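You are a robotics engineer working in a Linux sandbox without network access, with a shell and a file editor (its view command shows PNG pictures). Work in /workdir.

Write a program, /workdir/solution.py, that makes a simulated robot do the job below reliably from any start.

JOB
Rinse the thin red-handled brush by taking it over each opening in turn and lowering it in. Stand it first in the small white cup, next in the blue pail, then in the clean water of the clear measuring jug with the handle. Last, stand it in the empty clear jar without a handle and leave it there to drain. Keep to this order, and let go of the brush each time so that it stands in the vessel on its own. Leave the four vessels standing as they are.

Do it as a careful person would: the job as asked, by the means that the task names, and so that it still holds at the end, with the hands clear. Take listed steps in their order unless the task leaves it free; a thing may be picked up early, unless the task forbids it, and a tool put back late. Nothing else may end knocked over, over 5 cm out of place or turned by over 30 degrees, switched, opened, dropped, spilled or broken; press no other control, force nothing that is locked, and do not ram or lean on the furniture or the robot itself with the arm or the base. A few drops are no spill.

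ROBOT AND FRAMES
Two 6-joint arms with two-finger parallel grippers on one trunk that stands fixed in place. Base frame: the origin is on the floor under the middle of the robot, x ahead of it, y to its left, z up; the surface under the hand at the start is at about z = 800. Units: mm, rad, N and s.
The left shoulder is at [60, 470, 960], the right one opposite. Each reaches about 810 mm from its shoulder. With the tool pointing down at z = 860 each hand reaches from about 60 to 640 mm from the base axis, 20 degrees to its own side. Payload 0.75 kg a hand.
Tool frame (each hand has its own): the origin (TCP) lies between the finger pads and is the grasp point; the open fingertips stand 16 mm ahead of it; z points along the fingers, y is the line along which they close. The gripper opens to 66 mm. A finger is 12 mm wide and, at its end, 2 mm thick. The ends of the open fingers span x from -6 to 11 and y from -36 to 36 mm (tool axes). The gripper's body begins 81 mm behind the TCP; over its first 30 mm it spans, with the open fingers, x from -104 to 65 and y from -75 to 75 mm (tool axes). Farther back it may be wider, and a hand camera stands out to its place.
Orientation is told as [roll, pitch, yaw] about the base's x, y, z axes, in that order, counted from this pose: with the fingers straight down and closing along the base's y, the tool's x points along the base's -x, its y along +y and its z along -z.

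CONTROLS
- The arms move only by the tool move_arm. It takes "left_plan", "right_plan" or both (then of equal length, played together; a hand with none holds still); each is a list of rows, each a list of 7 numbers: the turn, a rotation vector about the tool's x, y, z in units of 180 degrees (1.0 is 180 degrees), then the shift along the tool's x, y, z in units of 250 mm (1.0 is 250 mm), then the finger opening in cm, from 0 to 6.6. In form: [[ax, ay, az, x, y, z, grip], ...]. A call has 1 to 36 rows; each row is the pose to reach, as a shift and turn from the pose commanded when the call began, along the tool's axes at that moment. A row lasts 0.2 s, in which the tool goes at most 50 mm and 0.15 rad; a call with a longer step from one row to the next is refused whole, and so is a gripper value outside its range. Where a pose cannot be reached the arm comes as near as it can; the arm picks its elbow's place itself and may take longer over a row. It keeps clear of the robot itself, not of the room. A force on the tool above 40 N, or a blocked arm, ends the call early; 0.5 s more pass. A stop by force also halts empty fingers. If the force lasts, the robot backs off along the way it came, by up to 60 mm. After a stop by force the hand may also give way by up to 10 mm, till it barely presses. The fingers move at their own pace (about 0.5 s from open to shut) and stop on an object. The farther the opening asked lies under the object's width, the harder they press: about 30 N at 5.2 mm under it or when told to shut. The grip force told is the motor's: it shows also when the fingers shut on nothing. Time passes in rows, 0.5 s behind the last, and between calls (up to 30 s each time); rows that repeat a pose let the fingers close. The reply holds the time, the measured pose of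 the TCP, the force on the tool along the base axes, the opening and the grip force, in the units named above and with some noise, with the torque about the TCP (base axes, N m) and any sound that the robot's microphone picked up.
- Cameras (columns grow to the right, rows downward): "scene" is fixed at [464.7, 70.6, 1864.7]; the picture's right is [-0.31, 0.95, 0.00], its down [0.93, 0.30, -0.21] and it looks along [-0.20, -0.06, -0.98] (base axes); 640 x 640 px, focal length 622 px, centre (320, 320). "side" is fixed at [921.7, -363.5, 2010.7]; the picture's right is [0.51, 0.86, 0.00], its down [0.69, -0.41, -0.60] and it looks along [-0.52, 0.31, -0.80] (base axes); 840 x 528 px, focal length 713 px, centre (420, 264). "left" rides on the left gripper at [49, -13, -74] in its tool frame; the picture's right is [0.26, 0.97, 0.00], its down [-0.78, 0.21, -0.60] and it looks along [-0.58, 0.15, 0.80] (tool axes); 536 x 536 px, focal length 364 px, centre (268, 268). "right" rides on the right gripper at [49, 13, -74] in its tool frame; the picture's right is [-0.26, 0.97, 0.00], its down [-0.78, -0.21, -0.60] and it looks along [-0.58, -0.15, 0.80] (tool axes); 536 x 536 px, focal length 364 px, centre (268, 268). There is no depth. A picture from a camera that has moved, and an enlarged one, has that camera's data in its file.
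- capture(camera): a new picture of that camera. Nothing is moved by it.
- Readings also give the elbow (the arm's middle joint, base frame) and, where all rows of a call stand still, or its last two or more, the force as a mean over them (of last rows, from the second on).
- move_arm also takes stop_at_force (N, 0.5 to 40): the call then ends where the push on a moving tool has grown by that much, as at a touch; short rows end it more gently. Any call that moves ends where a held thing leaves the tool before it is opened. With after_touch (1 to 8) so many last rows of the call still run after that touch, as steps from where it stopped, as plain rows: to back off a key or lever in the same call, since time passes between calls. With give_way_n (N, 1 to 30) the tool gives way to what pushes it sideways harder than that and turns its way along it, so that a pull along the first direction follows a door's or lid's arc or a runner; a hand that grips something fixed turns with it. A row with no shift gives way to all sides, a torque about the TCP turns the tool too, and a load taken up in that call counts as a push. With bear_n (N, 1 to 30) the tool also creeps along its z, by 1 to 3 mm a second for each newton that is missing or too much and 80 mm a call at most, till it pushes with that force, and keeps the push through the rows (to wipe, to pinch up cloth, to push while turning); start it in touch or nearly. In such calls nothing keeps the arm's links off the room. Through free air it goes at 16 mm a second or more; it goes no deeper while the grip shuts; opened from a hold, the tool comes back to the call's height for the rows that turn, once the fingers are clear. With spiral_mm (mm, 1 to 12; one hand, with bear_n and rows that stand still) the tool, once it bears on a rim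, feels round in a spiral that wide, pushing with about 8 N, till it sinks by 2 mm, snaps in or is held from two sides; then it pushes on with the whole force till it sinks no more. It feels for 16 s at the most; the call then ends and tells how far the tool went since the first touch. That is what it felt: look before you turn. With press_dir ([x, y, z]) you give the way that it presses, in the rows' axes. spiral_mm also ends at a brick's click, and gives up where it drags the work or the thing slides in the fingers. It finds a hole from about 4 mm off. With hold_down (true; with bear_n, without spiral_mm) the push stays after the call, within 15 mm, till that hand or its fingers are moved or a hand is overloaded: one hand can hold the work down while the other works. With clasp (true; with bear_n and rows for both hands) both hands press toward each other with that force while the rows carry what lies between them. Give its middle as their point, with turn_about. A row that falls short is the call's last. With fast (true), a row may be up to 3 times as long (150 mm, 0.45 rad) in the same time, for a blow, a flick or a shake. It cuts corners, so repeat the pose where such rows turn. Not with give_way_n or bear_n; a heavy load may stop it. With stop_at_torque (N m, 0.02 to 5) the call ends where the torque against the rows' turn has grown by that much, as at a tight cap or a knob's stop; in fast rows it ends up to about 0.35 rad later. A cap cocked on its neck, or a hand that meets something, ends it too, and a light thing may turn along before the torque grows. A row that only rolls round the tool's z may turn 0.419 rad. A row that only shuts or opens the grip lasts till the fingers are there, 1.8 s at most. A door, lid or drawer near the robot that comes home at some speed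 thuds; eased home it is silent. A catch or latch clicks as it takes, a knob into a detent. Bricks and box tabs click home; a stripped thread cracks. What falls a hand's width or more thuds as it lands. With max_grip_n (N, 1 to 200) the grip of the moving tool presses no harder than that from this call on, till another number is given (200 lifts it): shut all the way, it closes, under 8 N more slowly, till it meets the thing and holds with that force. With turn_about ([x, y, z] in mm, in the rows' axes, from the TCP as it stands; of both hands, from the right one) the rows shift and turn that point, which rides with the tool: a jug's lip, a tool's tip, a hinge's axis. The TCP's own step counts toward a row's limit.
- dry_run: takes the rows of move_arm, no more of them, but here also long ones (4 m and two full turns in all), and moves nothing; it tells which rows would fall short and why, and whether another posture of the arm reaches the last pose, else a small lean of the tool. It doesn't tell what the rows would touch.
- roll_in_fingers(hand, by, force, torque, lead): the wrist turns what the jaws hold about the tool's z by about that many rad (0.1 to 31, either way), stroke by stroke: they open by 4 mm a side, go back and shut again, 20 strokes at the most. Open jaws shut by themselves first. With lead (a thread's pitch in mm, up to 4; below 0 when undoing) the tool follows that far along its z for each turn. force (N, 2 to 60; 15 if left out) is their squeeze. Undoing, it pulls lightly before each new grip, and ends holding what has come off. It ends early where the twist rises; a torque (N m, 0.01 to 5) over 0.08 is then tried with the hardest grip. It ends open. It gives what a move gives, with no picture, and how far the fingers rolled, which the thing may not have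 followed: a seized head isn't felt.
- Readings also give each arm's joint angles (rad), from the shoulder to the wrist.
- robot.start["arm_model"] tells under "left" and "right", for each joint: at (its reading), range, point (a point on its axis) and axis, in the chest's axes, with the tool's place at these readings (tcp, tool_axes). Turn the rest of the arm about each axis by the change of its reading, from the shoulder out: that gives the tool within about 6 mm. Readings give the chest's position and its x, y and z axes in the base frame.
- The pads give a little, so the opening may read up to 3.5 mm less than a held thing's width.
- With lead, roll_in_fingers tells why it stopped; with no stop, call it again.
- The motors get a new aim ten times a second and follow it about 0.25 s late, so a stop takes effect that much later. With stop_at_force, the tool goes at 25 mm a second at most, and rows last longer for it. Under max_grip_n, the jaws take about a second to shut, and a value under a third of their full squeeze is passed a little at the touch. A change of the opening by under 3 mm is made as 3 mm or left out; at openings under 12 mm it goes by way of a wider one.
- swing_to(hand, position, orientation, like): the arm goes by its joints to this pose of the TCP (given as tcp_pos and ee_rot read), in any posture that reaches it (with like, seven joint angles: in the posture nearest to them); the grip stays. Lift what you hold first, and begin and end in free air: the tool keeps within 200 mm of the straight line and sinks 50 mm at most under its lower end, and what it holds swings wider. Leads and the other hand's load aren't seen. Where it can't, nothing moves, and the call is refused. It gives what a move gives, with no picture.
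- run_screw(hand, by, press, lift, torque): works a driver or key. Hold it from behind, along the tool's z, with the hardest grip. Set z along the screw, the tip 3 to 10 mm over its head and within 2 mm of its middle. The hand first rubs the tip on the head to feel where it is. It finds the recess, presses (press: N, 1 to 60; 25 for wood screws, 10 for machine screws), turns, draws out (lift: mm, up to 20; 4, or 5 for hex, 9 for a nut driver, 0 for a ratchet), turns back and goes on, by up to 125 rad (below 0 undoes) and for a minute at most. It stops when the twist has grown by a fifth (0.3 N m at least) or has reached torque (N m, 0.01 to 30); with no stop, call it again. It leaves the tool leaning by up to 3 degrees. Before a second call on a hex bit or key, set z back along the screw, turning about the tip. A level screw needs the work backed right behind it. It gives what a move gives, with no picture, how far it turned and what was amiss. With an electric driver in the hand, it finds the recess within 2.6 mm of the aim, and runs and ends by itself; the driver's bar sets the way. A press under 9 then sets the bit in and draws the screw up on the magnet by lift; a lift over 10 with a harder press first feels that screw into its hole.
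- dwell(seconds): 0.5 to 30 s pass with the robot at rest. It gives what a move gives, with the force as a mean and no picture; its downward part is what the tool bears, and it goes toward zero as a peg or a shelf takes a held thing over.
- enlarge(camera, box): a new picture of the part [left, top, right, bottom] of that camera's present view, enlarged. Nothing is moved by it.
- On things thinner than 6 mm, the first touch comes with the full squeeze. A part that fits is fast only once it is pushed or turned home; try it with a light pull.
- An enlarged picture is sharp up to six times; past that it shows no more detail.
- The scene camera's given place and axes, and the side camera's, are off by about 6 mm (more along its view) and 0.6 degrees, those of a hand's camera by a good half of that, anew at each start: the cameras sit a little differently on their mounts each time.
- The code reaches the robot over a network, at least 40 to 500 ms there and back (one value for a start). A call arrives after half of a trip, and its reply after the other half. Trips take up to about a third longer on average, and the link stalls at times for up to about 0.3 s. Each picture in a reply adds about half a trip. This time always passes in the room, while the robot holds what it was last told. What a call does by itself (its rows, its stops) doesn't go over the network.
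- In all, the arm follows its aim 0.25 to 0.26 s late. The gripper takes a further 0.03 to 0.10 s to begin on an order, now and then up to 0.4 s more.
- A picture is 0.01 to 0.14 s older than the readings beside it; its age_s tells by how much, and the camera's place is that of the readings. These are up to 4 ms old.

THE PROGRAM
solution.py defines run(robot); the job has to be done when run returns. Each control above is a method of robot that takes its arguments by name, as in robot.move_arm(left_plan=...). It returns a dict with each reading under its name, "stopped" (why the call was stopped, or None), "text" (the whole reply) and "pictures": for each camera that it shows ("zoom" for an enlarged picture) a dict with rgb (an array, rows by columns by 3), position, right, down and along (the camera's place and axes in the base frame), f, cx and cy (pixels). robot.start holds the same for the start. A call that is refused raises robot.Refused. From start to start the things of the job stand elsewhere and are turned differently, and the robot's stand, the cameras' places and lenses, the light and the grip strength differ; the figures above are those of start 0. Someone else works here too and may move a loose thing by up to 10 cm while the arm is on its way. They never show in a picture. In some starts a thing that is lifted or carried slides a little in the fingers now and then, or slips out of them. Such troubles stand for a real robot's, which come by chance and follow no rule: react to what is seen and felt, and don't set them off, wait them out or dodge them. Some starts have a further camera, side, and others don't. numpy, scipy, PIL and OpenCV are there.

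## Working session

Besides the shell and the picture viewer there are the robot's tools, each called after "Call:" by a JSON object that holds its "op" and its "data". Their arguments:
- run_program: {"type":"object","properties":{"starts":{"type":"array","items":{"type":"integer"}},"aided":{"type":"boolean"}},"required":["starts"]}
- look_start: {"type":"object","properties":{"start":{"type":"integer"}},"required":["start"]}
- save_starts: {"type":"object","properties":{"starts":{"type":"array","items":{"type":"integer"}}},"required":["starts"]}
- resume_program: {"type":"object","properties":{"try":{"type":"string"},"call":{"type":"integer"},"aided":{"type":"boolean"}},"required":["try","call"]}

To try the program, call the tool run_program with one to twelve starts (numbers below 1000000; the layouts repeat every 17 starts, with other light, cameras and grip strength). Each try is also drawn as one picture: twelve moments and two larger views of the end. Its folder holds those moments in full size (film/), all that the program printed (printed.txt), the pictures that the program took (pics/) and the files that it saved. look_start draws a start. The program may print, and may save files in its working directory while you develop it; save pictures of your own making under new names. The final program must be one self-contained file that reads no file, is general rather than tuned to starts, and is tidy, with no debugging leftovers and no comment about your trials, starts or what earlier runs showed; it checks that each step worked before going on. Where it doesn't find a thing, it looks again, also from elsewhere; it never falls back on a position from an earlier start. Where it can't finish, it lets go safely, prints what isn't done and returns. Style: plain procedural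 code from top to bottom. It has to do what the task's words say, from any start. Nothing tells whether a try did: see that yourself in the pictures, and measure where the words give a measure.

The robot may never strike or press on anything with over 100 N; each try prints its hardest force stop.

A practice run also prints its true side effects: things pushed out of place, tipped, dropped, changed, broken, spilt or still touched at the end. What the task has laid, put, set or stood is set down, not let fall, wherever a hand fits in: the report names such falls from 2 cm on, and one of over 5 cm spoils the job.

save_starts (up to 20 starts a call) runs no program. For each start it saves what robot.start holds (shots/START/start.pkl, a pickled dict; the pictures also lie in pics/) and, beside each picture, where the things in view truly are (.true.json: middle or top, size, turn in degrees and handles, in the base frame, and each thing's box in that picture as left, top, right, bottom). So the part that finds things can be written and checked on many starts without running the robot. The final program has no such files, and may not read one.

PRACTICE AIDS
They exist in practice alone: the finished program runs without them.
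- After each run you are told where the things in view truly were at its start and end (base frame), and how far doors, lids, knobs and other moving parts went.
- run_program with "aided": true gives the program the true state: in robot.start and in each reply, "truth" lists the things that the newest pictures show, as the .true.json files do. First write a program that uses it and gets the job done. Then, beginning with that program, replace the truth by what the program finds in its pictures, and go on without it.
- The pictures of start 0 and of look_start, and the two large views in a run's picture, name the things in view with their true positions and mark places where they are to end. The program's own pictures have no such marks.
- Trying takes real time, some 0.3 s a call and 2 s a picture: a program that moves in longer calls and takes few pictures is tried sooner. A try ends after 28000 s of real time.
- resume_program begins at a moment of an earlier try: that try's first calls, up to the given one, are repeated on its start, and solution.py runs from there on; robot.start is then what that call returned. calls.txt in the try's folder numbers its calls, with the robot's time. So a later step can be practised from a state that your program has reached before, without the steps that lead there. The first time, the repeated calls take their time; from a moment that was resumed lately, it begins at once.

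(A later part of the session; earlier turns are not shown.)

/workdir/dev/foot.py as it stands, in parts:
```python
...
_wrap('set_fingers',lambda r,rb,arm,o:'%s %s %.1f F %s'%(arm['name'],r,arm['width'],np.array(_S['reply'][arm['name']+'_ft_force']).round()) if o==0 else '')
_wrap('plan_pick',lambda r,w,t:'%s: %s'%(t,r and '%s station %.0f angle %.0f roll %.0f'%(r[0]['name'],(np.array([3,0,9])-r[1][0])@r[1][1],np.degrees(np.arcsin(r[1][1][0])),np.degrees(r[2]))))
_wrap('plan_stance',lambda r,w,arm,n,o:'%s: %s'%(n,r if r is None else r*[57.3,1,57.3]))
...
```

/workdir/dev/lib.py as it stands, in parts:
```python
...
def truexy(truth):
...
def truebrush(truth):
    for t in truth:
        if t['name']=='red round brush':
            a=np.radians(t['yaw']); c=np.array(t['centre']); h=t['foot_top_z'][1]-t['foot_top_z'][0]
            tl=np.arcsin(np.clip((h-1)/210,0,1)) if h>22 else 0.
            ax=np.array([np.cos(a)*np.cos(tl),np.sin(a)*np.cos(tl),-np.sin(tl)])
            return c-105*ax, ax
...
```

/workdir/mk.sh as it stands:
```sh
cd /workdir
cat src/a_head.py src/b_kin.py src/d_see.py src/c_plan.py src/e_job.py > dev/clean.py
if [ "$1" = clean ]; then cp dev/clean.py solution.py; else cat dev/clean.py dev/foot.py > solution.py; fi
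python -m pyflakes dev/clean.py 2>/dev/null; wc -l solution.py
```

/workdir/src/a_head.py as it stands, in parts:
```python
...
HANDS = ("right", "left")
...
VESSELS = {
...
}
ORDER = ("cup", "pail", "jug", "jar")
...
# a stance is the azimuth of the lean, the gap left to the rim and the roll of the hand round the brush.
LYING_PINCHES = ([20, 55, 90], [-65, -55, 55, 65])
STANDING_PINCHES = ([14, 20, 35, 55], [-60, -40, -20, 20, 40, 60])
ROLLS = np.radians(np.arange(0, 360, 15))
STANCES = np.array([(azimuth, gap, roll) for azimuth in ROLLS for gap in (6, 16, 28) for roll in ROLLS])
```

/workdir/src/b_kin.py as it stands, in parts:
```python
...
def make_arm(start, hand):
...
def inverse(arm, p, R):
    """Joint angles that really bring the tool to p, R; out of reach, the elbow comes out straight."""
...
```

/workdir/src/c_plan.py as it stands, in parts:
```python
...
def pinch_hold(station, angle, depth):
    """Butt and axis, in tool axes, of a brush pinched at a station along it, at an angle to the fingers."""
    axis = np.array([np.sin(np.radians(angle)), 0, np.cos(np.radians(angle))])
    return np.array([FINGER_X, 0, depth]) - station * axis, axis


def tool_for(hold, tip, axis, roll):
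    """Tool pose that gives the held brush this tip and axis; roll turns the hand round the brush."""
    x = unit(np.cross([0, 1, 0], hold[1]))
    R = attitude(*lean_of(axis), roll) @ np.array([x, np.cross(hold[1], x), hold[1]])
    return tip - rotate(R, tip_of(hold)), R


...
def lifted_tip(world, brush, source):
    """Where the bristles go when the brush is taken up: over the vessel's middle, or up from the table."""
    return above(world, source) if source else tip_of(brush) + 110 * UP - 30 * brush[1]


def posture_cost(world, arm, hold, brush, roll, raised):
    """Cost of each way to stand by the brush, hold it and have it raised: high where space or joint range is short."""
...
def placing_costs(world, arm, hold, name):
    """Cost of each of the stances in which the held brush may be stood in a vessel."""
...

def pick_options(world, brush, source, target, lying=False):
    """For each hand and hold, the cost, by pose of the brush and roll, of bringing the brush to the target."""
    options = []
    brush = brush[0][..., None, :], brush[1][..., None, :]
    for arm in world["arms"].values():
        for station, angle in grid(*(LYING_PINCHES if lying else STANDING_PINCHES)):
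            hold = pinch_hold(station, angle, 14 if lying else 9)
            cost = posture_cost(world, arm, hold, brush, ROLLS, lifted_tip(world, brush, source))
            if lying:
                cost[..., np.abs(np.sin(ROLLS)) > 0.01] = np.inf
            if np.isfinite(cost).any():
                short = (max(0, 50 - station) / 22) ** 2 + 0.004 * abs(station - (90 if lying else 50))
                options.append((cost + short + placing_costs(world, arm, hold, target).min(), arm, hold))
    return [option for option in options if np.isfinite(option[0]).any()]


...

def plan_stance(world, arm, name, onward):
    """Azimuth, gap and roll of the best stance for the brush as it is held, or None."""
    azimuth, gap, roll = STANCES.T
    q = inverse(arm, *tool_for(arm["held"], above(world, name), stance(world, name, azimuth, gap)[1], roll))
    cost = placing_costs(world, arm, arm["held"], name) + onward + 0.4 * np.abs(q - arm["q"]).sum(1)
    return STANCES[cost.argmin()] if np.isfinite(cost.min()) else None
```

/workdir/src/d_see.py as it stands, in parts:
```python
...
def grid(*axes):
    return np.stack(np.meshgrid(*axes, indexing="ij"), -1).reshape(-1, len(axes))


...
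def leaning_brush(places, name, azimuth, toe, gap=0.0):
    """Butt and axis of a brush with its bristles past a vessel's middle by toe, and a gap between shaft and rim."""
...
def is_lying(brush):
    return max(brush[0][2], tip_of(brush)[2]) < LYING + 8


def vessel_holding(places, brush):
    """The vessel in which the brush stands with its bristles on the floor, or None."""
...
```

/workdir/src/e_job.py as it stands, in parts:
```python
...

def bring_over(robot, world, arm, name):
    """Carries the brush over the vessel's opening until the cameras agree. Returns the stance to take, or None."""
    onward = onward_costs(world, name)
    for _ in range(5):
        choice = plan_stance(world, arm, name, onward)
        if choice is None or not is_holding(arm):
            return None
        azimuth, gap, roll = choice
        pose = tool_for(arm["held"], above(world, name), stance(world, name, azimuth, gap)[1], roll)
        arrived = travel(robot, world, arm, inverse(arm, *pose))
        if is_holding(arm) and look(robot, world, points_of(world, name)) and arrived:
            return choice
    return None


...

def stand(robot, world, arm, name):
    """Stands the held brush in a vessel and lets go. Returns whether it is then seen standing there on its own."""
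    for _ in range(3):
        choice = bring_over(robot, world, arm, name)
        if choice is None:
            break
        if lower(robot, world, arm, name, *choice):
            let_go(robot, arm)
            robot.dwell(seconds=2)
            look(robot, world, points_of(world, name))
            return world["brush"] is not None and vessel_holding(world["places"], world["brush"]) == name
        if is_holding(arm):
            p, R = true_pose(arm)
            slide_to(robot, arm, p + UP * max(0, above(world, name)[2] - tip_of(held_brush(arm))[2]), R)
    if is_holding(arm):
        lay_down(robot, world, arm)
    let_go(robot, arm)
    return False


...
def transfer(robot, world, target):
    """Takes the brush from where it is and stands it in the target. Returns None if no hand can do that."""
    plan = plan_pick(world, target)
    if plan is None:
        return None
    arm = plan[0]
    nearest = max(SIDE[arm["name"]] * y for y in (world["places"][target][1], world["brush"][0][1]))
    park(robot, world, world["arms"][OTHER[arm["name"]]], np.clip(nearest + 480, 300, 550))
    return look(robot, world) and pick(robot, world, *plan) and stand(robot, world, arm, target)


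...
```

```bash
cd /workdir; cat >> dev/lib.py <<'E'
import json
def shotworld(i):
    s=pickle.load(open(f'shots/{i}/start.pkl','rb')); tr={}
    for f in glob.glob(f'shots/{i}/pics/*.true.json'):
        j=json.load(open(f)); j=j if isinstance(j,list) else j.get('things',j)
        for t in j: tr[t['name']]=t
    tr=list(tr.values())
    return dict(places=truexy(tr),brush=truebrush(tr),arms={h:make_arm(s,h) for h in HANDS})
E
cat > dev/t4.py <<'E'
exec(open('dev/lib.py').read())
np.set_printoptions(precision=0,linewidth=250)
for i in (16,0,12):
    world=shotworld(i); print(i,world['places'],[a['shoulder'] for a in world['arms'].values()])
    b=leaning_brush(world['places'],'pail',ROLLS,65)
    print(' '*18,np.degrees(ROLLS))
    for c,arm,hold in pick_options(world,b,'pail','jug'):
        if c.min()<9: print('%s s%3.0f a%4.0f'%(arm['name'][0],(np.array([3,0,9])-hold[0])@hold[1],np.degrees(np.arcsin(hold[1][0]))),' '.join('%3.0f'%min(x,99) for x in c.min(1)))
    for st,an in ((55,-40),(20,-40),(55,20),(20,20)):
        c=placing_costs(world,world['arms']['right'],pinch_hold(st,an,9),'pail').reshape(24,-1).min(1); print('place',st,'%3d'%an,' '.join('%3.0f'%min(x,99) for x in c))
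for i in (8,9,10,12,15):
    world=shotworld(i); print(i,world['places']['cup'],world['brush'][0],[('%.0f/%.0f'%((np.array([3,0,14])-hold[0])@hold[1],np.degrees(np.arcsin(hold[1][0]))),round(float(c.min()),1)) for c,arm,hold in pick_options(world,world['brush'],None,'cup',True)])
E
python dev/t4.py
```

```text
16 {'cup': array([500., -95.]), 'pail': array([520.,  50.]), 'jug': array([468., 357.]), 'jar': array([360.,  78.])} [array([  60., -470.,  960.]), array([ 60., 470., 960.])]
                   [  0.  15.  30.  45.  60.  75.  90. 105. 120. 135. 150. 165. 180. 195. 210. 225. 240. 255. 270. 285. 300. 315. 330. 345.]
l s 14 a -60  99  99  99  14  11   9   9  14  12  11   8   8  14  99  99  99  99  99  99  99  99  99  99  99
l s 14 a -40  99  99  99  99  13   9   9   8   8   8   9  99  99  99  99  99  99  99  99  99  99  99  99  99
l s 14 a -20  99  99  99  99  99  10   7   7   7   7  99  99  99  99  99  99  99  99  99  99  99  99  99  99
l s 14 a  20  99  99  99  99  99  10   9   9   7  99  99  99  99  99  99  99  99  99  99  99  99  99  99  99
l s 14 a  40  99  99  99  99  10   9   9   8   9  99  12  99  99  99  99  99  99  99  99  99  99  99  99  99
l s 14 a  60  99  99  99  11   8   8   8  12  13  99  12   8  13  99  99  99  99  99  99  99  99  99  99  99
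l s 55 a -40  99  99  99  99  99  99  99   3   4   5  99  99  99  99  99  99  99  99  99  99  99  99  99  99
l s 55 a  40  99  99  99  99  99  99  99   3   7  99  99  99  99  99  99  99  99  99  99  99  99  99  99  99
place 55 -40  99  99  99  99  99  99  99  99  99  99  99  99  13   5   6  99  99  99  99   7  99  99  99  99
place 20 -40  99  99  99  99  99  99  99  99  99  99  99  99   6   3   3   4   5   4   4   3   7  99  99  99
place 55  20  99  99  99  99  99  99  99  99  99  99  99  99  14  99   4   4   2   3   7  99  99  99  99  99
place 20  20  99  99  99  99  99  99  99  99  99  99  99  99  99   4   1   2   2   1   2   4  99  99  99  99
0 {'cup': array([ 434., -233.]), 'pail': array([470., -50.]), 'jug': array([480., 150.]), 'jar': array([310., 169.])} [array([  60., -470.,  960.]), array([ 60., 470., 960.])]
                   [  0.  15.  30.  45.  60.  75.  90. 105. 120. 135. 150. 165. 180. 195. 210. 225. 240. 255. 270. 285. 300. 315. 330. 345.]
r s 14 a -40  99  99  99  99  99  99  99  99  99  15  10  10   9   9   9   9   9   9   9  10  10  15  99  99
r s 14 a -20  99  99  99  99  99  99  99  99  99  99  13  12   9   9   9   9   9   9   9  10  12  99  99  99
r s 14 a  40  99  99  99  99  99  99  99  99  99  15  10  10   9   9  11  99  12   9   9  10  10  14  99  99
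l s 14 a -60  99  99  99  99  99  99  99   8  11  14  11   8   8   8  13  99  99  99  99  99  99  99  99  99
l s 14 a -40  99  99  99  99  99  99  99   9   8   8   9   9   9  10  17  99  99  99  99  99  99  99  99  99
l s 14 a -20  99  99  99  99  99  99  99  99  10   7   7   7  10  13  99  99  99  99  99  99  99  99  99  99
l s 14 a  20  99  99  99  99  99  99  99  99  13  99   7   7   9  15  99  99  99  99  99  99  99  99  99  99
l s 14 a  40  99  99  99  99  99  99  99   9  13  15   8   9   9  10  99  99  99  99  99  99  99  99  99  99
l s 14 a  60  99  99  99  99  99  99  99   8  13  99  10   8   8   8  13  99  99  99  99  99  99  99  99  99
l s 55 a -40  99  99  99  99  99  99  99  99   8   8  99  99  99  99  99  99  99  99  99  99  99  99  99  99
l s 55 a  40  99  99  99  99  99  99  99  10  99  99   9  99  99  99  99  99  99  99  99  99  99  99  99  99
place 55 -40  99  99  99  99  99  99  99  99  99   5   2   2   1   0   0   0   0   0   0   1   2   4  99  99
place 20 -40  99  99  99  99  99  99  99  99  99   5   2   2   2   1   1   1   1   1   2   2   2   5  99  99
place 55  20  99  99  99  99  99  99  99  99  99  99  11   2   1   1   2  10   2   1   1   2   9  99  99  99
place 20  20  99  99  99  99  99  99  99  99  99  99   5   2   1   1   1   5   1   1   1   2   4  99  99  99
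12 {'cup': array([ 485., -244.]), 'pail': array([520.,  -0.]), 'jug': array([533., 255.]), 'jar': array([380., 120.])} [array([  60., -470.,  960.]), array([ 60., 470., 960.])]
                   [  0.  15.  30.  45.  60.  75.  90. 105. 120. 135. 150. 165. 180. 195. 210. 225. 240. 255. 270. 285. 300. 315. 330. 345.]
l s 14 a -60  99  99  99  99  99  99  99  99  99  19   8  11  99  99  12  99  99  99  99  99  99  99  99  99
l s 14 a -40  99  99  99  99  99   9  16  11   8   8   8  11  99  99  99  99  99  99  99  99  99  99  99  99
l s 14 a -20  99  99  99  99  99  12   8   7  99  99  99  99   9  10  99  99  99  99  99  99  99  99  99  99
l s 14 a  20  99  99  99  99  99  99  10  11  99  99  99  12   8  10  99  99  99  99  99  99  99  99  99  99
l s 14 a  40  99  99  99  99  99   9  15   9  11  99  10  10  13  11  13  99  99  99  99  99  99  99  99  99
l s 14 a  60  99  99  99  99   8  15  99  99  99  99   9  12  99  99   9  14  99  99  99  99  99  99  99  99
place 55 -40  99  99  99  99  99  99  99  99  99  99   6   3   2   2   2   6   4   2   2   3   6  99  99  99
place 20 -40  99  99  99  99  99  99  99  99  99  99   9   3   2   2   2   3   2   2   2   3   5  99  99  99
place 55  20  99  99  99  99  99  99  99  99  99  99  99  99   4   1   2   7   2   1   3  12  99  99  99  99
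place 20  20  99  99  99  99  99  99  99  99  99  99  99   4   2   1   1   3   2   1   2   3  99  99  99  99
8 [ 442. -247.] [ 350. -275.  805.] [('20/-65', 4.7), ('20/-55', 3.7), ('20/55', 4.1), ('20/65', 4.3), ('55/-65', 6.4), ('55/-55', 10.1), ('55/65', 7.6), ('90/-65', 6.2), ('90/65', 7.7)]
9 [ 425. -185.] [ 350. -225.  805.] [('20/-65', 4.0), ('20/-55', 3.2), ('20/55', 4.1), ('20/65', 3.6), ('55/-65', 8.4), ('55/-55', 9.8), ('55/55', 10.0), ('55/65', 8.4), ('90/-65', 6.6), ('90/65', 6.7)]
10 [ 438. -338.] [ 350. -375.  805.] [('20/-65', 3.8), ('20/-55', 3.1), ('20/55', 4.0), ('20/65', 3.4), ('55/-65', 6.3), ('55/-55', 8.6), ('55/55', 8.7), ('55/65', 7.2), ('90/-65', 6.3), ('90/65', 7.7)]
12 [ 485. -244.] [ 400. -275.  805.] [('20/-65', 4.8), ('20/-55', 3.7), ('20/55', 4.1), ('20/65', 4.4), ('55/-65', 6.5), ('55/65', 7.8), ('90/-65', 6.3), ('90/65', 7.5)]
15 [ 511. -238.] [ 400. -275.  805.] [('20/-65', 3.0), ('20/-55', 3.1), ('20/55', 4.1), ('20/65', 2.9), ('55/-65', 3.2), ('55/-55', 3.4), ('55/55', 3.2), ('55/65', 3.3), ('90/-65', 4.1), ('90/-55', 8.0), ('90/55', 9.3), ('90/65', 5.1)]
```

```bash
cd /workdir; python - <<'E'
s=open('src/c_plan.py').read()
a=s.index('def pick_options'); b=s.index('def plan_stance')
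s=s[:a]+'''def pick_options(world, brush, source, target, onward, lying=False):
    """For each hand and hold, the cost, by pose of the brush and roll, of taking it to the target and on from there."""
    options = []
    brush = brush[0][..., None, :], brush[1][..., None, :]
    for arm in world["arms"].values():
        for station, angle in grid(*(LYING_PINCHES if lying else STANDING_PINCHES)):
            hold = pinch_hold(station, angle, 14 if lying else 9)
            cost = posture_cost(world, arm, hold, brush, ROLLS, lifted_tip(world, brush, source))
            if lying:
                cost += ((station - 100) / 42) ** 2 + np.where(np.abs(np.sin(ROLLS)) < 0.01, 0, np.inf)
            else:
                cost += ((station - 55) / 26) ** 2
            if np.isfinite(cost).any():
                options.append((cost + (placing_costs(world, arm, hold, target) + onward).min(), arm, hold))
    return [option for option in options if np.isfinite(option[0]).any()]


def onward_costs(world, name):
    """Cost, for each of the stances in a vessel, of taking the brush on from there through the vessels that remain."""
    if name == ORDER[-1]:
        return 0
    following = ORDER[ORDER.index(name) + 1]
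    brush = leaning_brush(world["places"], name, ROLLS, VESSELS[name]["corner"])
    cost = np.full(len(ROLLS), 60.0)
    for option in pick_options(world, brush, name, following, onward_costs(world, following)):
        cost = np.minimum(cost, option[0].min(1))
    cost = np.minimum(cost - cost.min(), 20)
    return np.interp(STANCES[:, 0], ROLLS, 0.7 * cost + 0.15 * (np.roll(cost, 1) + np.roll(cost, -1)))


def plan_pick(world, target, onward):
    """The best hand, hold and roll for taking the brush to the target, or None."""
    brush = world["brush"]
    options = pick_options(world, brush, vessel_holding(world["places"], brush), target, onward, is_lying(brush))
    if not options:
        return None
    cost, arm, hold = min(options, key=lambda option: option[0].min())
    return arm, hold, ROLLS[cost.argmin()]


'''+s[b:]
open('src/c_plan.py','w').write(s)
s=open('src/a_head.py').read()
s=s.replace("([20, 55, 90], [-65, -55, 55, 65])","([20, 45, 70, 95, 115], [-80, -68, -55, 55, 68, 80])").replace("([14, 20, 35, 55], [-60, -40, -20, 20, 40, 60])","([10, 20, 35, 55, 75], [-75, -55, -35, -15, 15, 35, 55, 75])")
s=s.replace("gap in (6, 16, 28)","gap in (6, 18, 32)")
open('src/a_head.py','w').write(s)
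s=open('src/e_job.py').read()
s=s.replace("def bring_over(robot, world, arm, name):","def bring_over(robot, world, arm, name, onward):").replace("    onward = onward_costs(world, name)\n","")
s=s.replace("def stand(robot, world, arm, name):","def stand(robot, world, arm, name, onward):").replace("choice = bring_over(robot, world, arm, name)","choice = bring_over(robot, world, arm, name, onward)")
s=s.replace("    plan = plan_pick(world, target)\n","    onward = onward_costs(world, target)\n    plan = plan_pick(world, target, onward)\n").replace("stand(robot, world, arm, target)","stand(robot, world, arm, target, onward)")
open('src/e_job.py','w').write(s)
s=open('dev/foot.py').read()
s=s.replace("lambda r,w,t:'%s: %s'","lambda r,w,t,o:'%s: %s'")
open('dev/foot.py','w').write(s)
E
cat > dev/t3.py <<'E'
exec(open('dev/lib.py').read())
for i in map(int,sys.argv[1:]):
    world=shotworld(i)
    o=[]; t0=time.time()
    for n in ORDER:
        on=onward_costs(world,n); r=plan_pick(world,n,on)
        if r is None: o.append('NONE'); break
        arm,hold,roll=r; b=world['brush']; src=vessel_holding(world['places'],b)
        c1=posture_cost(world,arm,hold,(b[0][None],b[1][None]),np.array([roll]),lifted_tip(world,b,src))[0]
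        arm['q']=inverse(arm,*tool_for(hold,lifted_tip(world,b,src),b[1],roll)); arm['held']=hold
        ch=plan_stance(world,arm,n,on)
        c2=placing_costs(world,arm,hold,n)[(STANCES==ch).all(1)][0]
        o.append('%s s%.0f a%.0f r%.0f c%.1f > az%.0f g%.0f r%.0f c%.1f'%(arm['name'][0],(np.array([3,0,9])-hold[0])@hold[1],np.degrees(np.arcsin(hold[1][0])),np.degrees(roll),c1,*(ch*[57.3,1,57.3]),c2))
        arm['held']=None; world['brush']=leaning_brush(world['places'],n,ch[0],VESSELS[n]['corner'])
    print(i,' | '.join(o),'%.0fs'%(time.time()-t0),flush=True)
E
export OMP_NUM_THREADS=1 OPENBLAS_NUM_THREADS=1; python dev/t3.py 0 1 2 3 4 5 6 7 8 > dev/o1.txt & python dev/t3.py 9 10 11 12 13 14 15 16 > dev/o2.txt; wait; cat dev/o1.txt dev/o2.txt
```

```text
0 r s67 a-55 r0 c0.4 > az315 g6 r30 c0.8 | r s55 a55 r180 c0.1 > az150 g18 r150 c1.1 | l s75 a35 r180 c1.4 > az165 g32 r225 c1.8 | l s20 a15 r240 c0.5 > az120 g18 r0 c0.4 24s
1 r s94 a80 r180 c0.1 > az300 g6 r195 c1.3 | r s55 a35 r180 c0.0 > az195 g18 r165 c1.3 | l s75 a-55 r15 c0.1 > az240 g6 r0 c1.0 | l s20 a35 r225 c0.6 > az270 g18 r180 c0.4 32s
2 r s94 a80 r180 c0.1 > az330 g6 r195 c1.4 | r s55 a75 r180 c0.3 > az165 g6 r165 c0.4 | l s75 a-35 r0 c0.8 > az180 g18 r15 c0.7 | l s20 a15 r240 c0.6 > az120 g18 r0 c0.4 33s
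3 r s113 a-68 r0 c0.3 > az330 g6 r0 c0.9 | r s55 a-55 r0 c0.1 > az165 g18 r330 c1.9 | l s75 a-35 r0 c2.1 > az195 g6 r0 c0.3 | l s20 a15 r240 c0.6 > az120 g18 r0 c0.4 28s
4 r s93 a68 r180 c0.1 > az330 g6 r195 c0.9 | r s55 a75 r180 c0.3 > az120 g6 r150 c1.5 | l s75 a-35 r0 c1.2 > az135 g6 r0 c0.3 | l s20 a15 r120 c0.6 > az135 g18 r0 c0.4 24s
5 r s93 a68 r180 c0.1 > az330 g6 r195 c1.0 | r s55 a75 r180 c0.3 > az165 g6 r150 c1.6 | l s75 a-35 r0 c2.1 > az195 g6 r0 c0.3 | l s20 a15 r240 c0.6 > az120 g18 r0 c0.4 26s
6 r s93 a-68 r0 c0.1 > az285 g6 r30 c1.1 | r s55 a-55 r15 c0.1 > az165 g32 r315 c2.8 | l s10 a-15 r0 c0.8 > az150 g6 r15 c0.2 | l s20 a15 r240 c0.6 > az105 g18 r0 c0.6 23s
7 r s67 a-55 r0 c0.4 > az150 g6 r330 c0.9 | l s55 a35 r270 c0.9 > az105 g18 r180 c1.0 | l s75 a-35 r0 c0.8 > az135 g6 r0 c0.3 | l s20 a15 r120 c0.5 > az135 g18 r0 c0.4 21s
8 r s114 a80 r180 c0.0 > az330 g6 r180 c1.3 | r s55 a-55 r0 c0.1 > az165 g18 r330 c1.9 | l s75 a-35 r0 c2.1 > az195 g6 r0 c0.3 | l s20 a15 r240 c0.6 > az120 g18 r0 c0.4 20s
9 r s114 a80 r180 c1.0 > az300 g6 r180 c1.1 | r s35 a15 r180 c0.0 > az195 g18 r180 c1.0 | l s75 a-55 r15 c0.3 > az240 g6 r0 c1.0 | l s20 a55 r225 c0.6 > az300 g18 r180 c0.4 26s
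10 r s114 a80 r180 c0.3 > az315 g6 r180 c1.3 | r s55 a75 r180 c0.3 > az135 g6 r165 c0.5 | l s10 a-15 r0 c0.8 > az165 g6 r0 c0.2 | l s20 a15 r240 c0.6 > az105 g18 r0 c0.5 21s
11 r s94 a80 r180 c0.1 > az315 g6 r195 c1.3 | r s55 a35 r195 c0.0 > az195 g18 r165 c1.2 | l s75 a-55 r15 c0.1 > az240 g6 r0 c1.0 | l s20 a35 r225 c0.6 > az285 g18 r180 c0.4 34s
12 r s114 a80 r180 c0.1 > az315 g6 r180 c1.2 | r s55 a35 r195 c0.0 > az180 g32 r135 c2.7 | l s10 a-15 r0 c2.3 > az195 g6 r15 c0.2 | l s20 a15 r240 c0.6 > az120 g18 r0 c0.4 21s
13 r s93 a68 r180 c0.1 > az285 g6 r225 c1.4 | r s35 a15 r180 c0.0 > az195 g18 r180 c1.0 | l s75 a-55 r15 c0.3 > az255 g6 r0 c1.0 | l s20 a35 r225 c0.6 > az285 g18 r180 c0.4 31s
14 r s94 a80 r180 c0.1 > az345 g6 r180 c1.3 | r s55 a55 r180 c0.0 > az165 g18 r150 c1.1 | l s75 a-55 r15 c0.2 > az225 g6 r0 c1.0 | l s20 a55 r225 c0.5 > az270 g18 r180 c0.5 28s
15 r s113 a-68 r0 c0.7 > az345 g6 r0 c0.9 | r s75 a55 r195 c0.1 > az165 g6 r150 c1.5 | l s10 a15 r180 c0.8 > az165 g6 r210 c0.3 | l s20 a15 r240 c0.6 > az90 g18 r0 c0.5 20s
16 r s92 a-55 r0 c0.3 > az180 g6 r315 c1.3 | l s55 a35 r330 c1.7 > az105 g6 r180 c1.3 | l s75 a-35 r0 c1.9 > az135 g6 r0 c0.3 | l s20 a15 r120 c0.6 > az120 g18 r0 c0.5 26s
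```

```bash
cd /workdir; ls; ls src dev runs; cat mk.sh; wc -l src/*; cat src/a_head.py src/b_kin.py
```

```text
dev
mk.sh
pics
runs
shots
solution.py
src
start0
dev:
003_start0.png
003_start3.png
003_start8.png
a.png
b.png
base.py
clean.py
err.pkl
fit0.py
foot.py
kin0.py
lib.py
ls.py
o1.txt
o2.txt
p1.py
p2.py
p3.py
p4.py
p5.py
prof.py
prof2.py
scenes0.png
scenes12.png
scenes6.png
t.png
t1.py
t2.py
t3.py
t4.py
v3.py
v4.py

runs:
002_start0
003_start0
003_start3
003_start8
004_start0
005_start0
006_start0
006_start3
007_start100
007_start101
007_start102
007_start103
007_start104
007_start105
007_start106
007_start107
007_start108
007_start109
007_start110
007_start111

src:
a_head.py
b_kin.py
c_plan.py
d_see.py
e_job.py
cd /workdir
cat src/a_head.py src/b_kin.py src/d_see.py src/c_plan.py src/e_job.py > dev/clean.py
if [ "$1" = clean ]; then cp dev/clean.py solution.py; else cat dev/clean.py dev/foot.py > solution.py; fi
python -m pyflakes dev/clean.py 2>/dev/null; wc -l solution.py
   47 src/a_head.py
  255 src/b_kin.py
  105 src/c_plan.py
  396 src/d_see.py
  155 src/e_job.py
  958 total
import cv2
import numpy as np
from scipy.ndimage import map_coordinates, maximum_filter
from scipy.optimize import least_squares
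from scipy.spatial import cKDTree
from scipy.spatial.transform import Rotation

TABLE = 800.0
UP = np.array([0.0, 0.0, 1.0])
TOOL_DOWN = np.diag([-1.0, 1.0, -1.0])
HANDS = ("right", "left")
OTHER = {"right": "left", "left": "right"}
SIDE = {"right": 1, "left": -1}

# Heights above the table and radii in mm. "water" and "ears" (handle, wire loop) are (height, radius);
# "corner" is how far from the middle of the floor the bristles of a leaning brush come to rest.
VESSELS = {
    "cup": dict(height=71, inner=32.6, outer=35.3, foot=25, water=(35, 27.8), ears=None, corner=19, clear=False),
    "pail": dict(height=112, inner=81.3, outer=87.2, foot=72, water=(52, 74.8), ears=(98, 115), corner=65, clear=False),
    "jug": dict(height=145, inner=58.2, outer=60, foot=49.5, water=(31, 49.7), ears=(130, 100), corner=44, clear=True),
    "jar": dict(height=170, inner=44.5, outer=49.5, foot=46.5, water=None, ears=None, corner=40, clear=True),
}
ORDER = ("cup", "pail", "jug", "jar")
FLOOR = TABLE + 1.5
LYING = TABLE + 4.7
WORK_AREA = np.array([[190.0, 660.0], [-480.0, 500.0]])
BRUSH_SUPPORT = 30

# The brush, measured from the butt of its handle.
BRUSH_LENGTH = 210.0
HANDLE_LENGTH = 145.0
PROFILE = ([0, 4, 33, 57, 87, 105, 145, 195, 210], [2.3, 2.65, 3.5, 4.0, 4.5, 4.8, 4.3, 3.6, 0.5])

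WIDE, AJAR = 66.0, 30.0
STANDOFF = 65.0
HOVER = 38.0
FINGER_X = 3.0
FINGER_CORNERS = np.array([[8.3, 0.2, 17.6], [-2.1, 0.1, 17.6], [13.9, 16.5, -14], [-12.9, 3.0, -14]])
JOINT_LOW = np.array([-2.9, -1.6, 0.55, -2.9, 0.2, -2.9])
JOINT_HIGH = np.array([2.9, 1.15, 2.9, 2.9, 2.12, 2.9])

# Choices for the planner. A pinch is a station along the brush and the angle between brush and fingers;
# a stance is the azimuth of the lean, the gap left to the rim and the roll of the hand round the brush.
LYING_PINCHES = ([20, 45, 70, 95, 115], [-80, -68, -55, 55, 68, 80])
STANDING_PINCHES = ([10, 20, 35, 55, 75], [-75, -55, -35, -15, 15, 35, 55, 75])
ROLLS = np.radians(np.arange(0, 360, 15))
STANCES = np.array([(azimuth, gap, roll) for azimuth in ROLLS for gap in (6, 18, 32) for roll in ROLLS])


# ---------------------------------------------------------------- geometry and kinematics

def unit(v):
    return v / (np.linalg.norm(v, axis=-1, keepdims=True) + 1e-12)


def turn(axis, angle):
    """Rotation matrices about the y (1) or z (2) axis for an array of angles."""
    angle = np.asarray(angle, float)
    R = np.zeros(angle.shape + (3, 3))
    i, j = (axis + 1) % 3, (axis + 2) % 3
    R[..., axis, axis] = 1
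    R[..., i, i] = R[..., j, j] = np.cos(angle)
    R[..., j, i] = np.sin(angle)
    R[..., i, j] = -np.sin(angle)
    return R


def rotate(R, v):
    return np.einsum("...ij,...j->...i", R, v)


def from_rotvec(w):
    return Rotation.from_rotvec(w).as_matrix()


def to_rotvec(R):
    return Rotation.from_matrix(R).as_rotvec()


def attitude(azimuth, lean, roll):
    """A frame whose z points down along a rod that leans towards the azimuth."""
    return turn(2, azimuth) @ turn(1, lean) @ turn(2, roll) @ np.diag([1.0, -1.0, -1.0])


def lean_of(axis):
    return np.arctan2(-axis[..., 1], -axis[..., 0]), np.arccos(np.clip(-axis[..., 2], -1, 1))


def brush_radius(s):
    return np.interp(s, *PROFILE)


def make_arm(start, hand):
    model = start["arm_model"][hand]
    shoulder, elbow, wrist = np.array(model["point"])[[1, 3, 5]]
    bend = np.arccos(unit(elbow - shoulder) @ unit(wrist - elbow))
    arm = dict(name=hand, shoulder=shoulder + start["chest position"], upper=np.linalg.norm(elbow - shoulder),
               fore=np.linalg.norm(wrist - elbow), tool=np.linalg.norm(model["tcp"] - wrist),
               crank=model["at"][3] - bend, signs=np.array([SIDE[hand], 1, 1, SIDE[hand], 1, SIDE[hand]]),
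               shift=np.zeros(3), twist=np.eye(3), bias=np.zeros((2, 6)), opening=WIDE, held=None, mount=None, seen_at=None)
    note_readings(arm, start)
    arm["command"] = arm["q"] - joint_lag(arm, arm["q"]).mean(0)
    return arm


def note_readings(arm, reply):
    hand = arm["name"]
    arm["p"] = np.array(reply[hand + "_tcp_pos"], float)
    arm["R"] = Rotation.from_euler("xyz", reply[hand + "_ee_rot"]).as_matrix() @ TOOL_DOWN
    arm["q"] = np.delete(reply[hand + "_joint angles"], 2) * arm["signs"]
    arm["width"] = reply[hand + "_gripper_width"]


def forward(arm, q):
    """Tool position, tool axes and elbow position as the motors would read them."""
    base = turn(2, q[..., 0])
    elbow = arm["shoulder"] + arm["upper"] * (base @ turn(1, q[..., 1] + arm["crank"]))[..., 2]
    forearm = base @ turn(1, q[..., 1] + q[..., 2])
    R = forearm @ turn(2, q[..., 3]) @ turn(1, q[..., 4]) @ turn(2, q[..., 5])
    return elbow + arm["fore"] * forearm[..., 2] + arm["tool"] * R[..., 2], R, elbow


def true_pose(arm, q=None):
    """Where the tool really is, by the last correction that its camera gave."""
    p, R = (arm["p"], arm["R"]) if q is None else forward(arm, q)[:2]
    return p + arm["shift"], arm["twist"] @ R


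def inverse(arm, p, R):
    """Joint angles that really bring the tool to p, R; out of reach, the elbow comes out straight."""
    R = arm["twist"].T @ R
    w = p - arm["shift"] - arm["tool"] * R[..., 2] - arm["shoulder"]
    a, b = arm["upper"], arm["fore"]
    bend = np.arccos(np.clip(((w * w).sum(-1) - a * a - b * b) / (2 * a * b), -1, 1))
    waist = np.arctan2(w[..., 1], w[..., 0])
    upper = np.arctan2(np.hypot(w[..., 0], w[..., 1]), w[..., 2]) - np.arctan2(b * np.sin(bend), a + b * np.cos(bend))
    M = np.swapaxes(turn(2, waist) @ turn(1, upper + bend), -1, -2) @ R
    return np.stack([waist, upper - arm["crank"], bend + arm["crank"], np.arctan2(M[..., 1, 2], M[..., 0, 2]),
                     np.arccos(np.clip(M[..., 2, 2], -1, 1)), np.arctan2(M[..., 2, 1], -M[..., 2, 0])], -1)


def joint_room(q):
    return np.minimum(q - JOINT_LOW, JOINT_HIGH - q).min(-1)


def gripper_balls(opening):
    """Balls (x, y, z, radius) in tool axes that cover the fingers, and those that cover the rest of the hand."""
    fingers = [(FINGER_X + sx * x, sy * (opening / 2 + r * 0.8), z, r) for sx in (-1, 1) for sy in (-1, 1)
               for x, z, r in ((3, 14, 3), (4, 7, 3.5), (6, -1, 4.5), (9, -14, 6), (13, -30, 8), (17, -54, 13))]
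    body = [(0, y, -96, 26) for y in (-58, -29, 0, 29, 58)]
    body += [(0, 0, -128, 36), (0, 0, -165, 36), (0, 0, -200, 42), (-48, 0, -118, 20),
             (-86, -8, -107, 32), (-86, 8, -107, 32), (55, -12, -81, 17), (55, 12, -81, 17)]
    return np.array(fingers, float), np.array(body, float)


def gap_to_segment(r, z, a, b):
    dr, dz = b[0] - a[0], b[1] - a[1]
    t = np.clip(((r - a[0]) * dr + (z - a[1]) * dz) / (dr * dr + dz * dz), 0, 1)
    return np.hypot(r - a[0] - t * dr, z - a[1] - t * dz)


def gap_to_vessels(places, P):
    """Distance from points to the nearest wall or handle of any vessel."""
    gap = np.full(P.shape[:-1], 500.0)
    for name, xy in places.items():
        v = VESSELS[name]
        r, z = np.hypot(P[..., 0] - xy[0], P[..., 1] - xy[1]), P[..., 2] - TABLE
        wall = (v["outer"] - v["inner"]) / 2
        gap = np.minimum(gap, gap_to_segment(r, z, (v["foot"], 0), (v["inner"] + wall, v["height"] - wall)) - wall)
        if v["ears"]:
            gap = np.minimum(gap, gap_to_segment(r, z, (v["outer"], v["ears"][0]), v["ears"][::-1]) - 3)
    return gap


def gap_to_furniture(P):
    """Height of points above the table, or above the plate that carries the arms."""
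    return np.minimum(P[..., 2] - TABLE, np.maximum(P[..., 0] - 215, P[..., 2] - 860))


def arm_balls(arm, q, opening):
    """Centres and radii of the balls that cover fingers, hand and forearm, and which belong to the fingers."""
    fingers, body = gripper_balls(opening)
    balls = np.vstack([fingers, body])
    p, R = true_pose(arm, q)
    P = p[..., None, :] + balls[:, :3] @ np.swapaxes(R, -1, -2)
    wrist, elbow = (p - arm["tool"] * R[..., 2])[..., None, :], forward(arm, q)[2][..., None, :]
    forearm = wrist + (elbow - wrist) * np.linspace(0.15, 1, 6)[:, None]
    return np.concatenate([P, forearm], -2), np.r_[balls[:, 3], [40] * 6], np.arange(len(balls) + 6) < len(fingers)


def brush_points(butt, axis, count=22):
    return butt[..., None, :] + axis[..., None, :] * np.linspace(0, BRUSH_LENGTH, count)[:, None]


def tip_of(brush):
    return brush[0] + BRUSH_LENGTH * brush[1]


def held_brush(arm, q=None):
    p, R = true_pose(arm, q)
    return p + rotate(R, arm["held"][0]), rotate(R, arm["held"][1])


# ---------------------------------------------------------------- moving

def joint_lag(arm, q):
    """Where each sticky joint comes to rest, relative to its command, after turning forwards and backwards."""
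    return arm["bias"] + [[-0.003, 0.002, -0.001, -0.003, -0.003, -0.005],
                          [0.003, 0.027 + 0.018 * max(q[1], -0.2), 0.014, 0.005, 0.004, 0.003]]


def move_rows(robot, arm, rows):
    """Returns whether the arm got through all the rows."""
    reply = robot.move_arm(**{arm["name"] + "_plan": rows})
    note_readings(arm, reply)
    if reply["stopped"]:
        arm["command"] = arm["q"] - joint_lag(arm, arm["q"]).mean(0)
    return not reply["stopped"]


def follow(robot, arm, waypoints, step, free=True):
    """Leads the joints through the waypoints, ahead of their lag, and learns that lag from a move in free air."""
    q, way, commands = arm["q"], np.zeros(6), [arm["command"]]
    for goal in waypoints:
        turning = np.abs(goal - q) > 0.0012
        way, q = np.where(turning, np.sign(goal - q), way), np.where(turning, goal, q)
        command = np.where(turning, q - np.where(way > 0, *joint_lag(arm, q)), commands[-1])
        p, R, _ = forward(arm, np.linspace(commands[-1], command, 17))
        length = np.linalg.norm(np.diff(p, axis=0), axis=1).max() * 16
        angle = np.linalg.norm(to_rotvec(np.swapaxes(R[:-1], 1, 2) @ R[1:]), axis=1).max() * 16
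        commands += list(np.linspace(commands[-1], command, int(max(length / step, angle / min(0.13, step / 200))) + 2)[1:])
    commands[-1:] = [commands[-1] + share * (commands[-2] - commands[-1]) for share in (0.35, 0.08, 0, 0)]
    for first in range(0, len(commands) - 1, 22):
        p, R, _ = forward(arm, np.array(commands[first:first + 23]))
        rows = np.c_[to_rotvec(R[0].T @ R[1:]) / np.pi, (p[1:] - p[0]) @ R[0] / 250, [arm["opening"] / 10] * len(p[1:])]
        if not move_rows(robot, arm, rows.tolist()):
            return False
    arm["command"] = commands[-1]
    if free:
        arm["bias"] += 0.8 * np.clip(arm["q"] - q, -0.015, 0.015) * [way > 0, way < 0]
    return True


def slide_to(robot, arm, p, R, step=12.0, free=True):
    """Moves the tool along a straight line to a true pose."""
    p0, R0 = true_pose(arm)
    w = to_rotvec(R0.T @ R)
    t = np.linspace(0, 1, int(max(np.linalg.norm(p - p0) / 18, np.linalg.norm(w) / 0.09)) + 2)[1:, None]
    return follow(robot, arm, inverse(arm, p0 + (p - p0) * t, R0 @ from_rotvec(w * t)), step, free)


def settle_at(robot, arm, p, R):
    """Slides to a true pose, and goes on correcting while the readings show the tool short of it."""
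    for _ in range(3):
        if not slide_to(robot, arm, p, R):
            return False
        if np.linalg.norm(true_pose(arm)[0] - p) < 1.5:
            break
    return True


def back_off(robot, arm):
    p, R = true_pose(arm)
    return slide_to(robot, arm, p - STANDOFF * R[:, 2], R, 18.0)


def set_fingers(robot, arm, opening):
    arm["opening"] = opening
    return move_rows(robot, arm, [[0, 0, 0, 0, 0, 0, opening / 10]])


def route_margin(world, arm, route):
    """How much more free space than needed there is along a route; less is needed near its ends."""
    q = np.vstack([np.linspace(a, b, 25) for a, b in zip(route, route[1:])])
    P, radii, _ = arm_balls(arm, q, arm["opening"])
    gap = (np.minimum(gap_to_vessels(world["places"], P), gap_to_furniture(P)) - radii).min(-1)
    if arm["held"] is not None:
        B = brush_points(*held_brush(arm, q))
        gap = np.minimum(gap, np.minimum(gap_to_vessels(world["places"], B), gap_to_furniture(B)).min(-1) - 4)
    elif world["brush"] is not None:
        B = brush_points(*world["brush"], 12)
        gap = np.minimum(gap, (np.linalg.norm(P[:, :, None] - B, axis=-1).min(-1) - radii).min(-1))
    other = world["arms"][OTHER[arm["name"]]]
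    Q, other_radii, _ = arm_balls(other, other["q"], other["opening"])
    gap = np.minimum(gap, (np.linalg.norm(P[:, :, None] - Q, axis=-1) - other_radii - radii[:, None]).min((1, 2)) - 30)
    ramp = 3 * np.arange(len(q)) - 2
    return (gap - np.minimum(np.minimum(gap[0] + ramp, gap[-1] + ramp[::-1]), 40)).min()


def travel(robot, world, arm, goal):
    """Goes to a posture by the lowest route that keeps clear of everything."""
    routes = [[arm["q"], goal]]
    for lift in (0.06, 0.12, 0.2, 0.3, 0.45, 0.6):
        raised = np.array([0, -lift, 0, 0, 0, 0])
        routes.append([arm["q"], (arm["q"] + goal) / 2 + raised, goal])
        routes.append([arm["q"], arm["q"] + raised, goal + raised, goal])
    margins = []
    for route in routes:
        margins.append(route_margin(world, arm, route))
        if margins[-1] >= 0:
            break
    return follow(robot, arm, routes[int(np.argmax(margins))][1:], 35.0)
```

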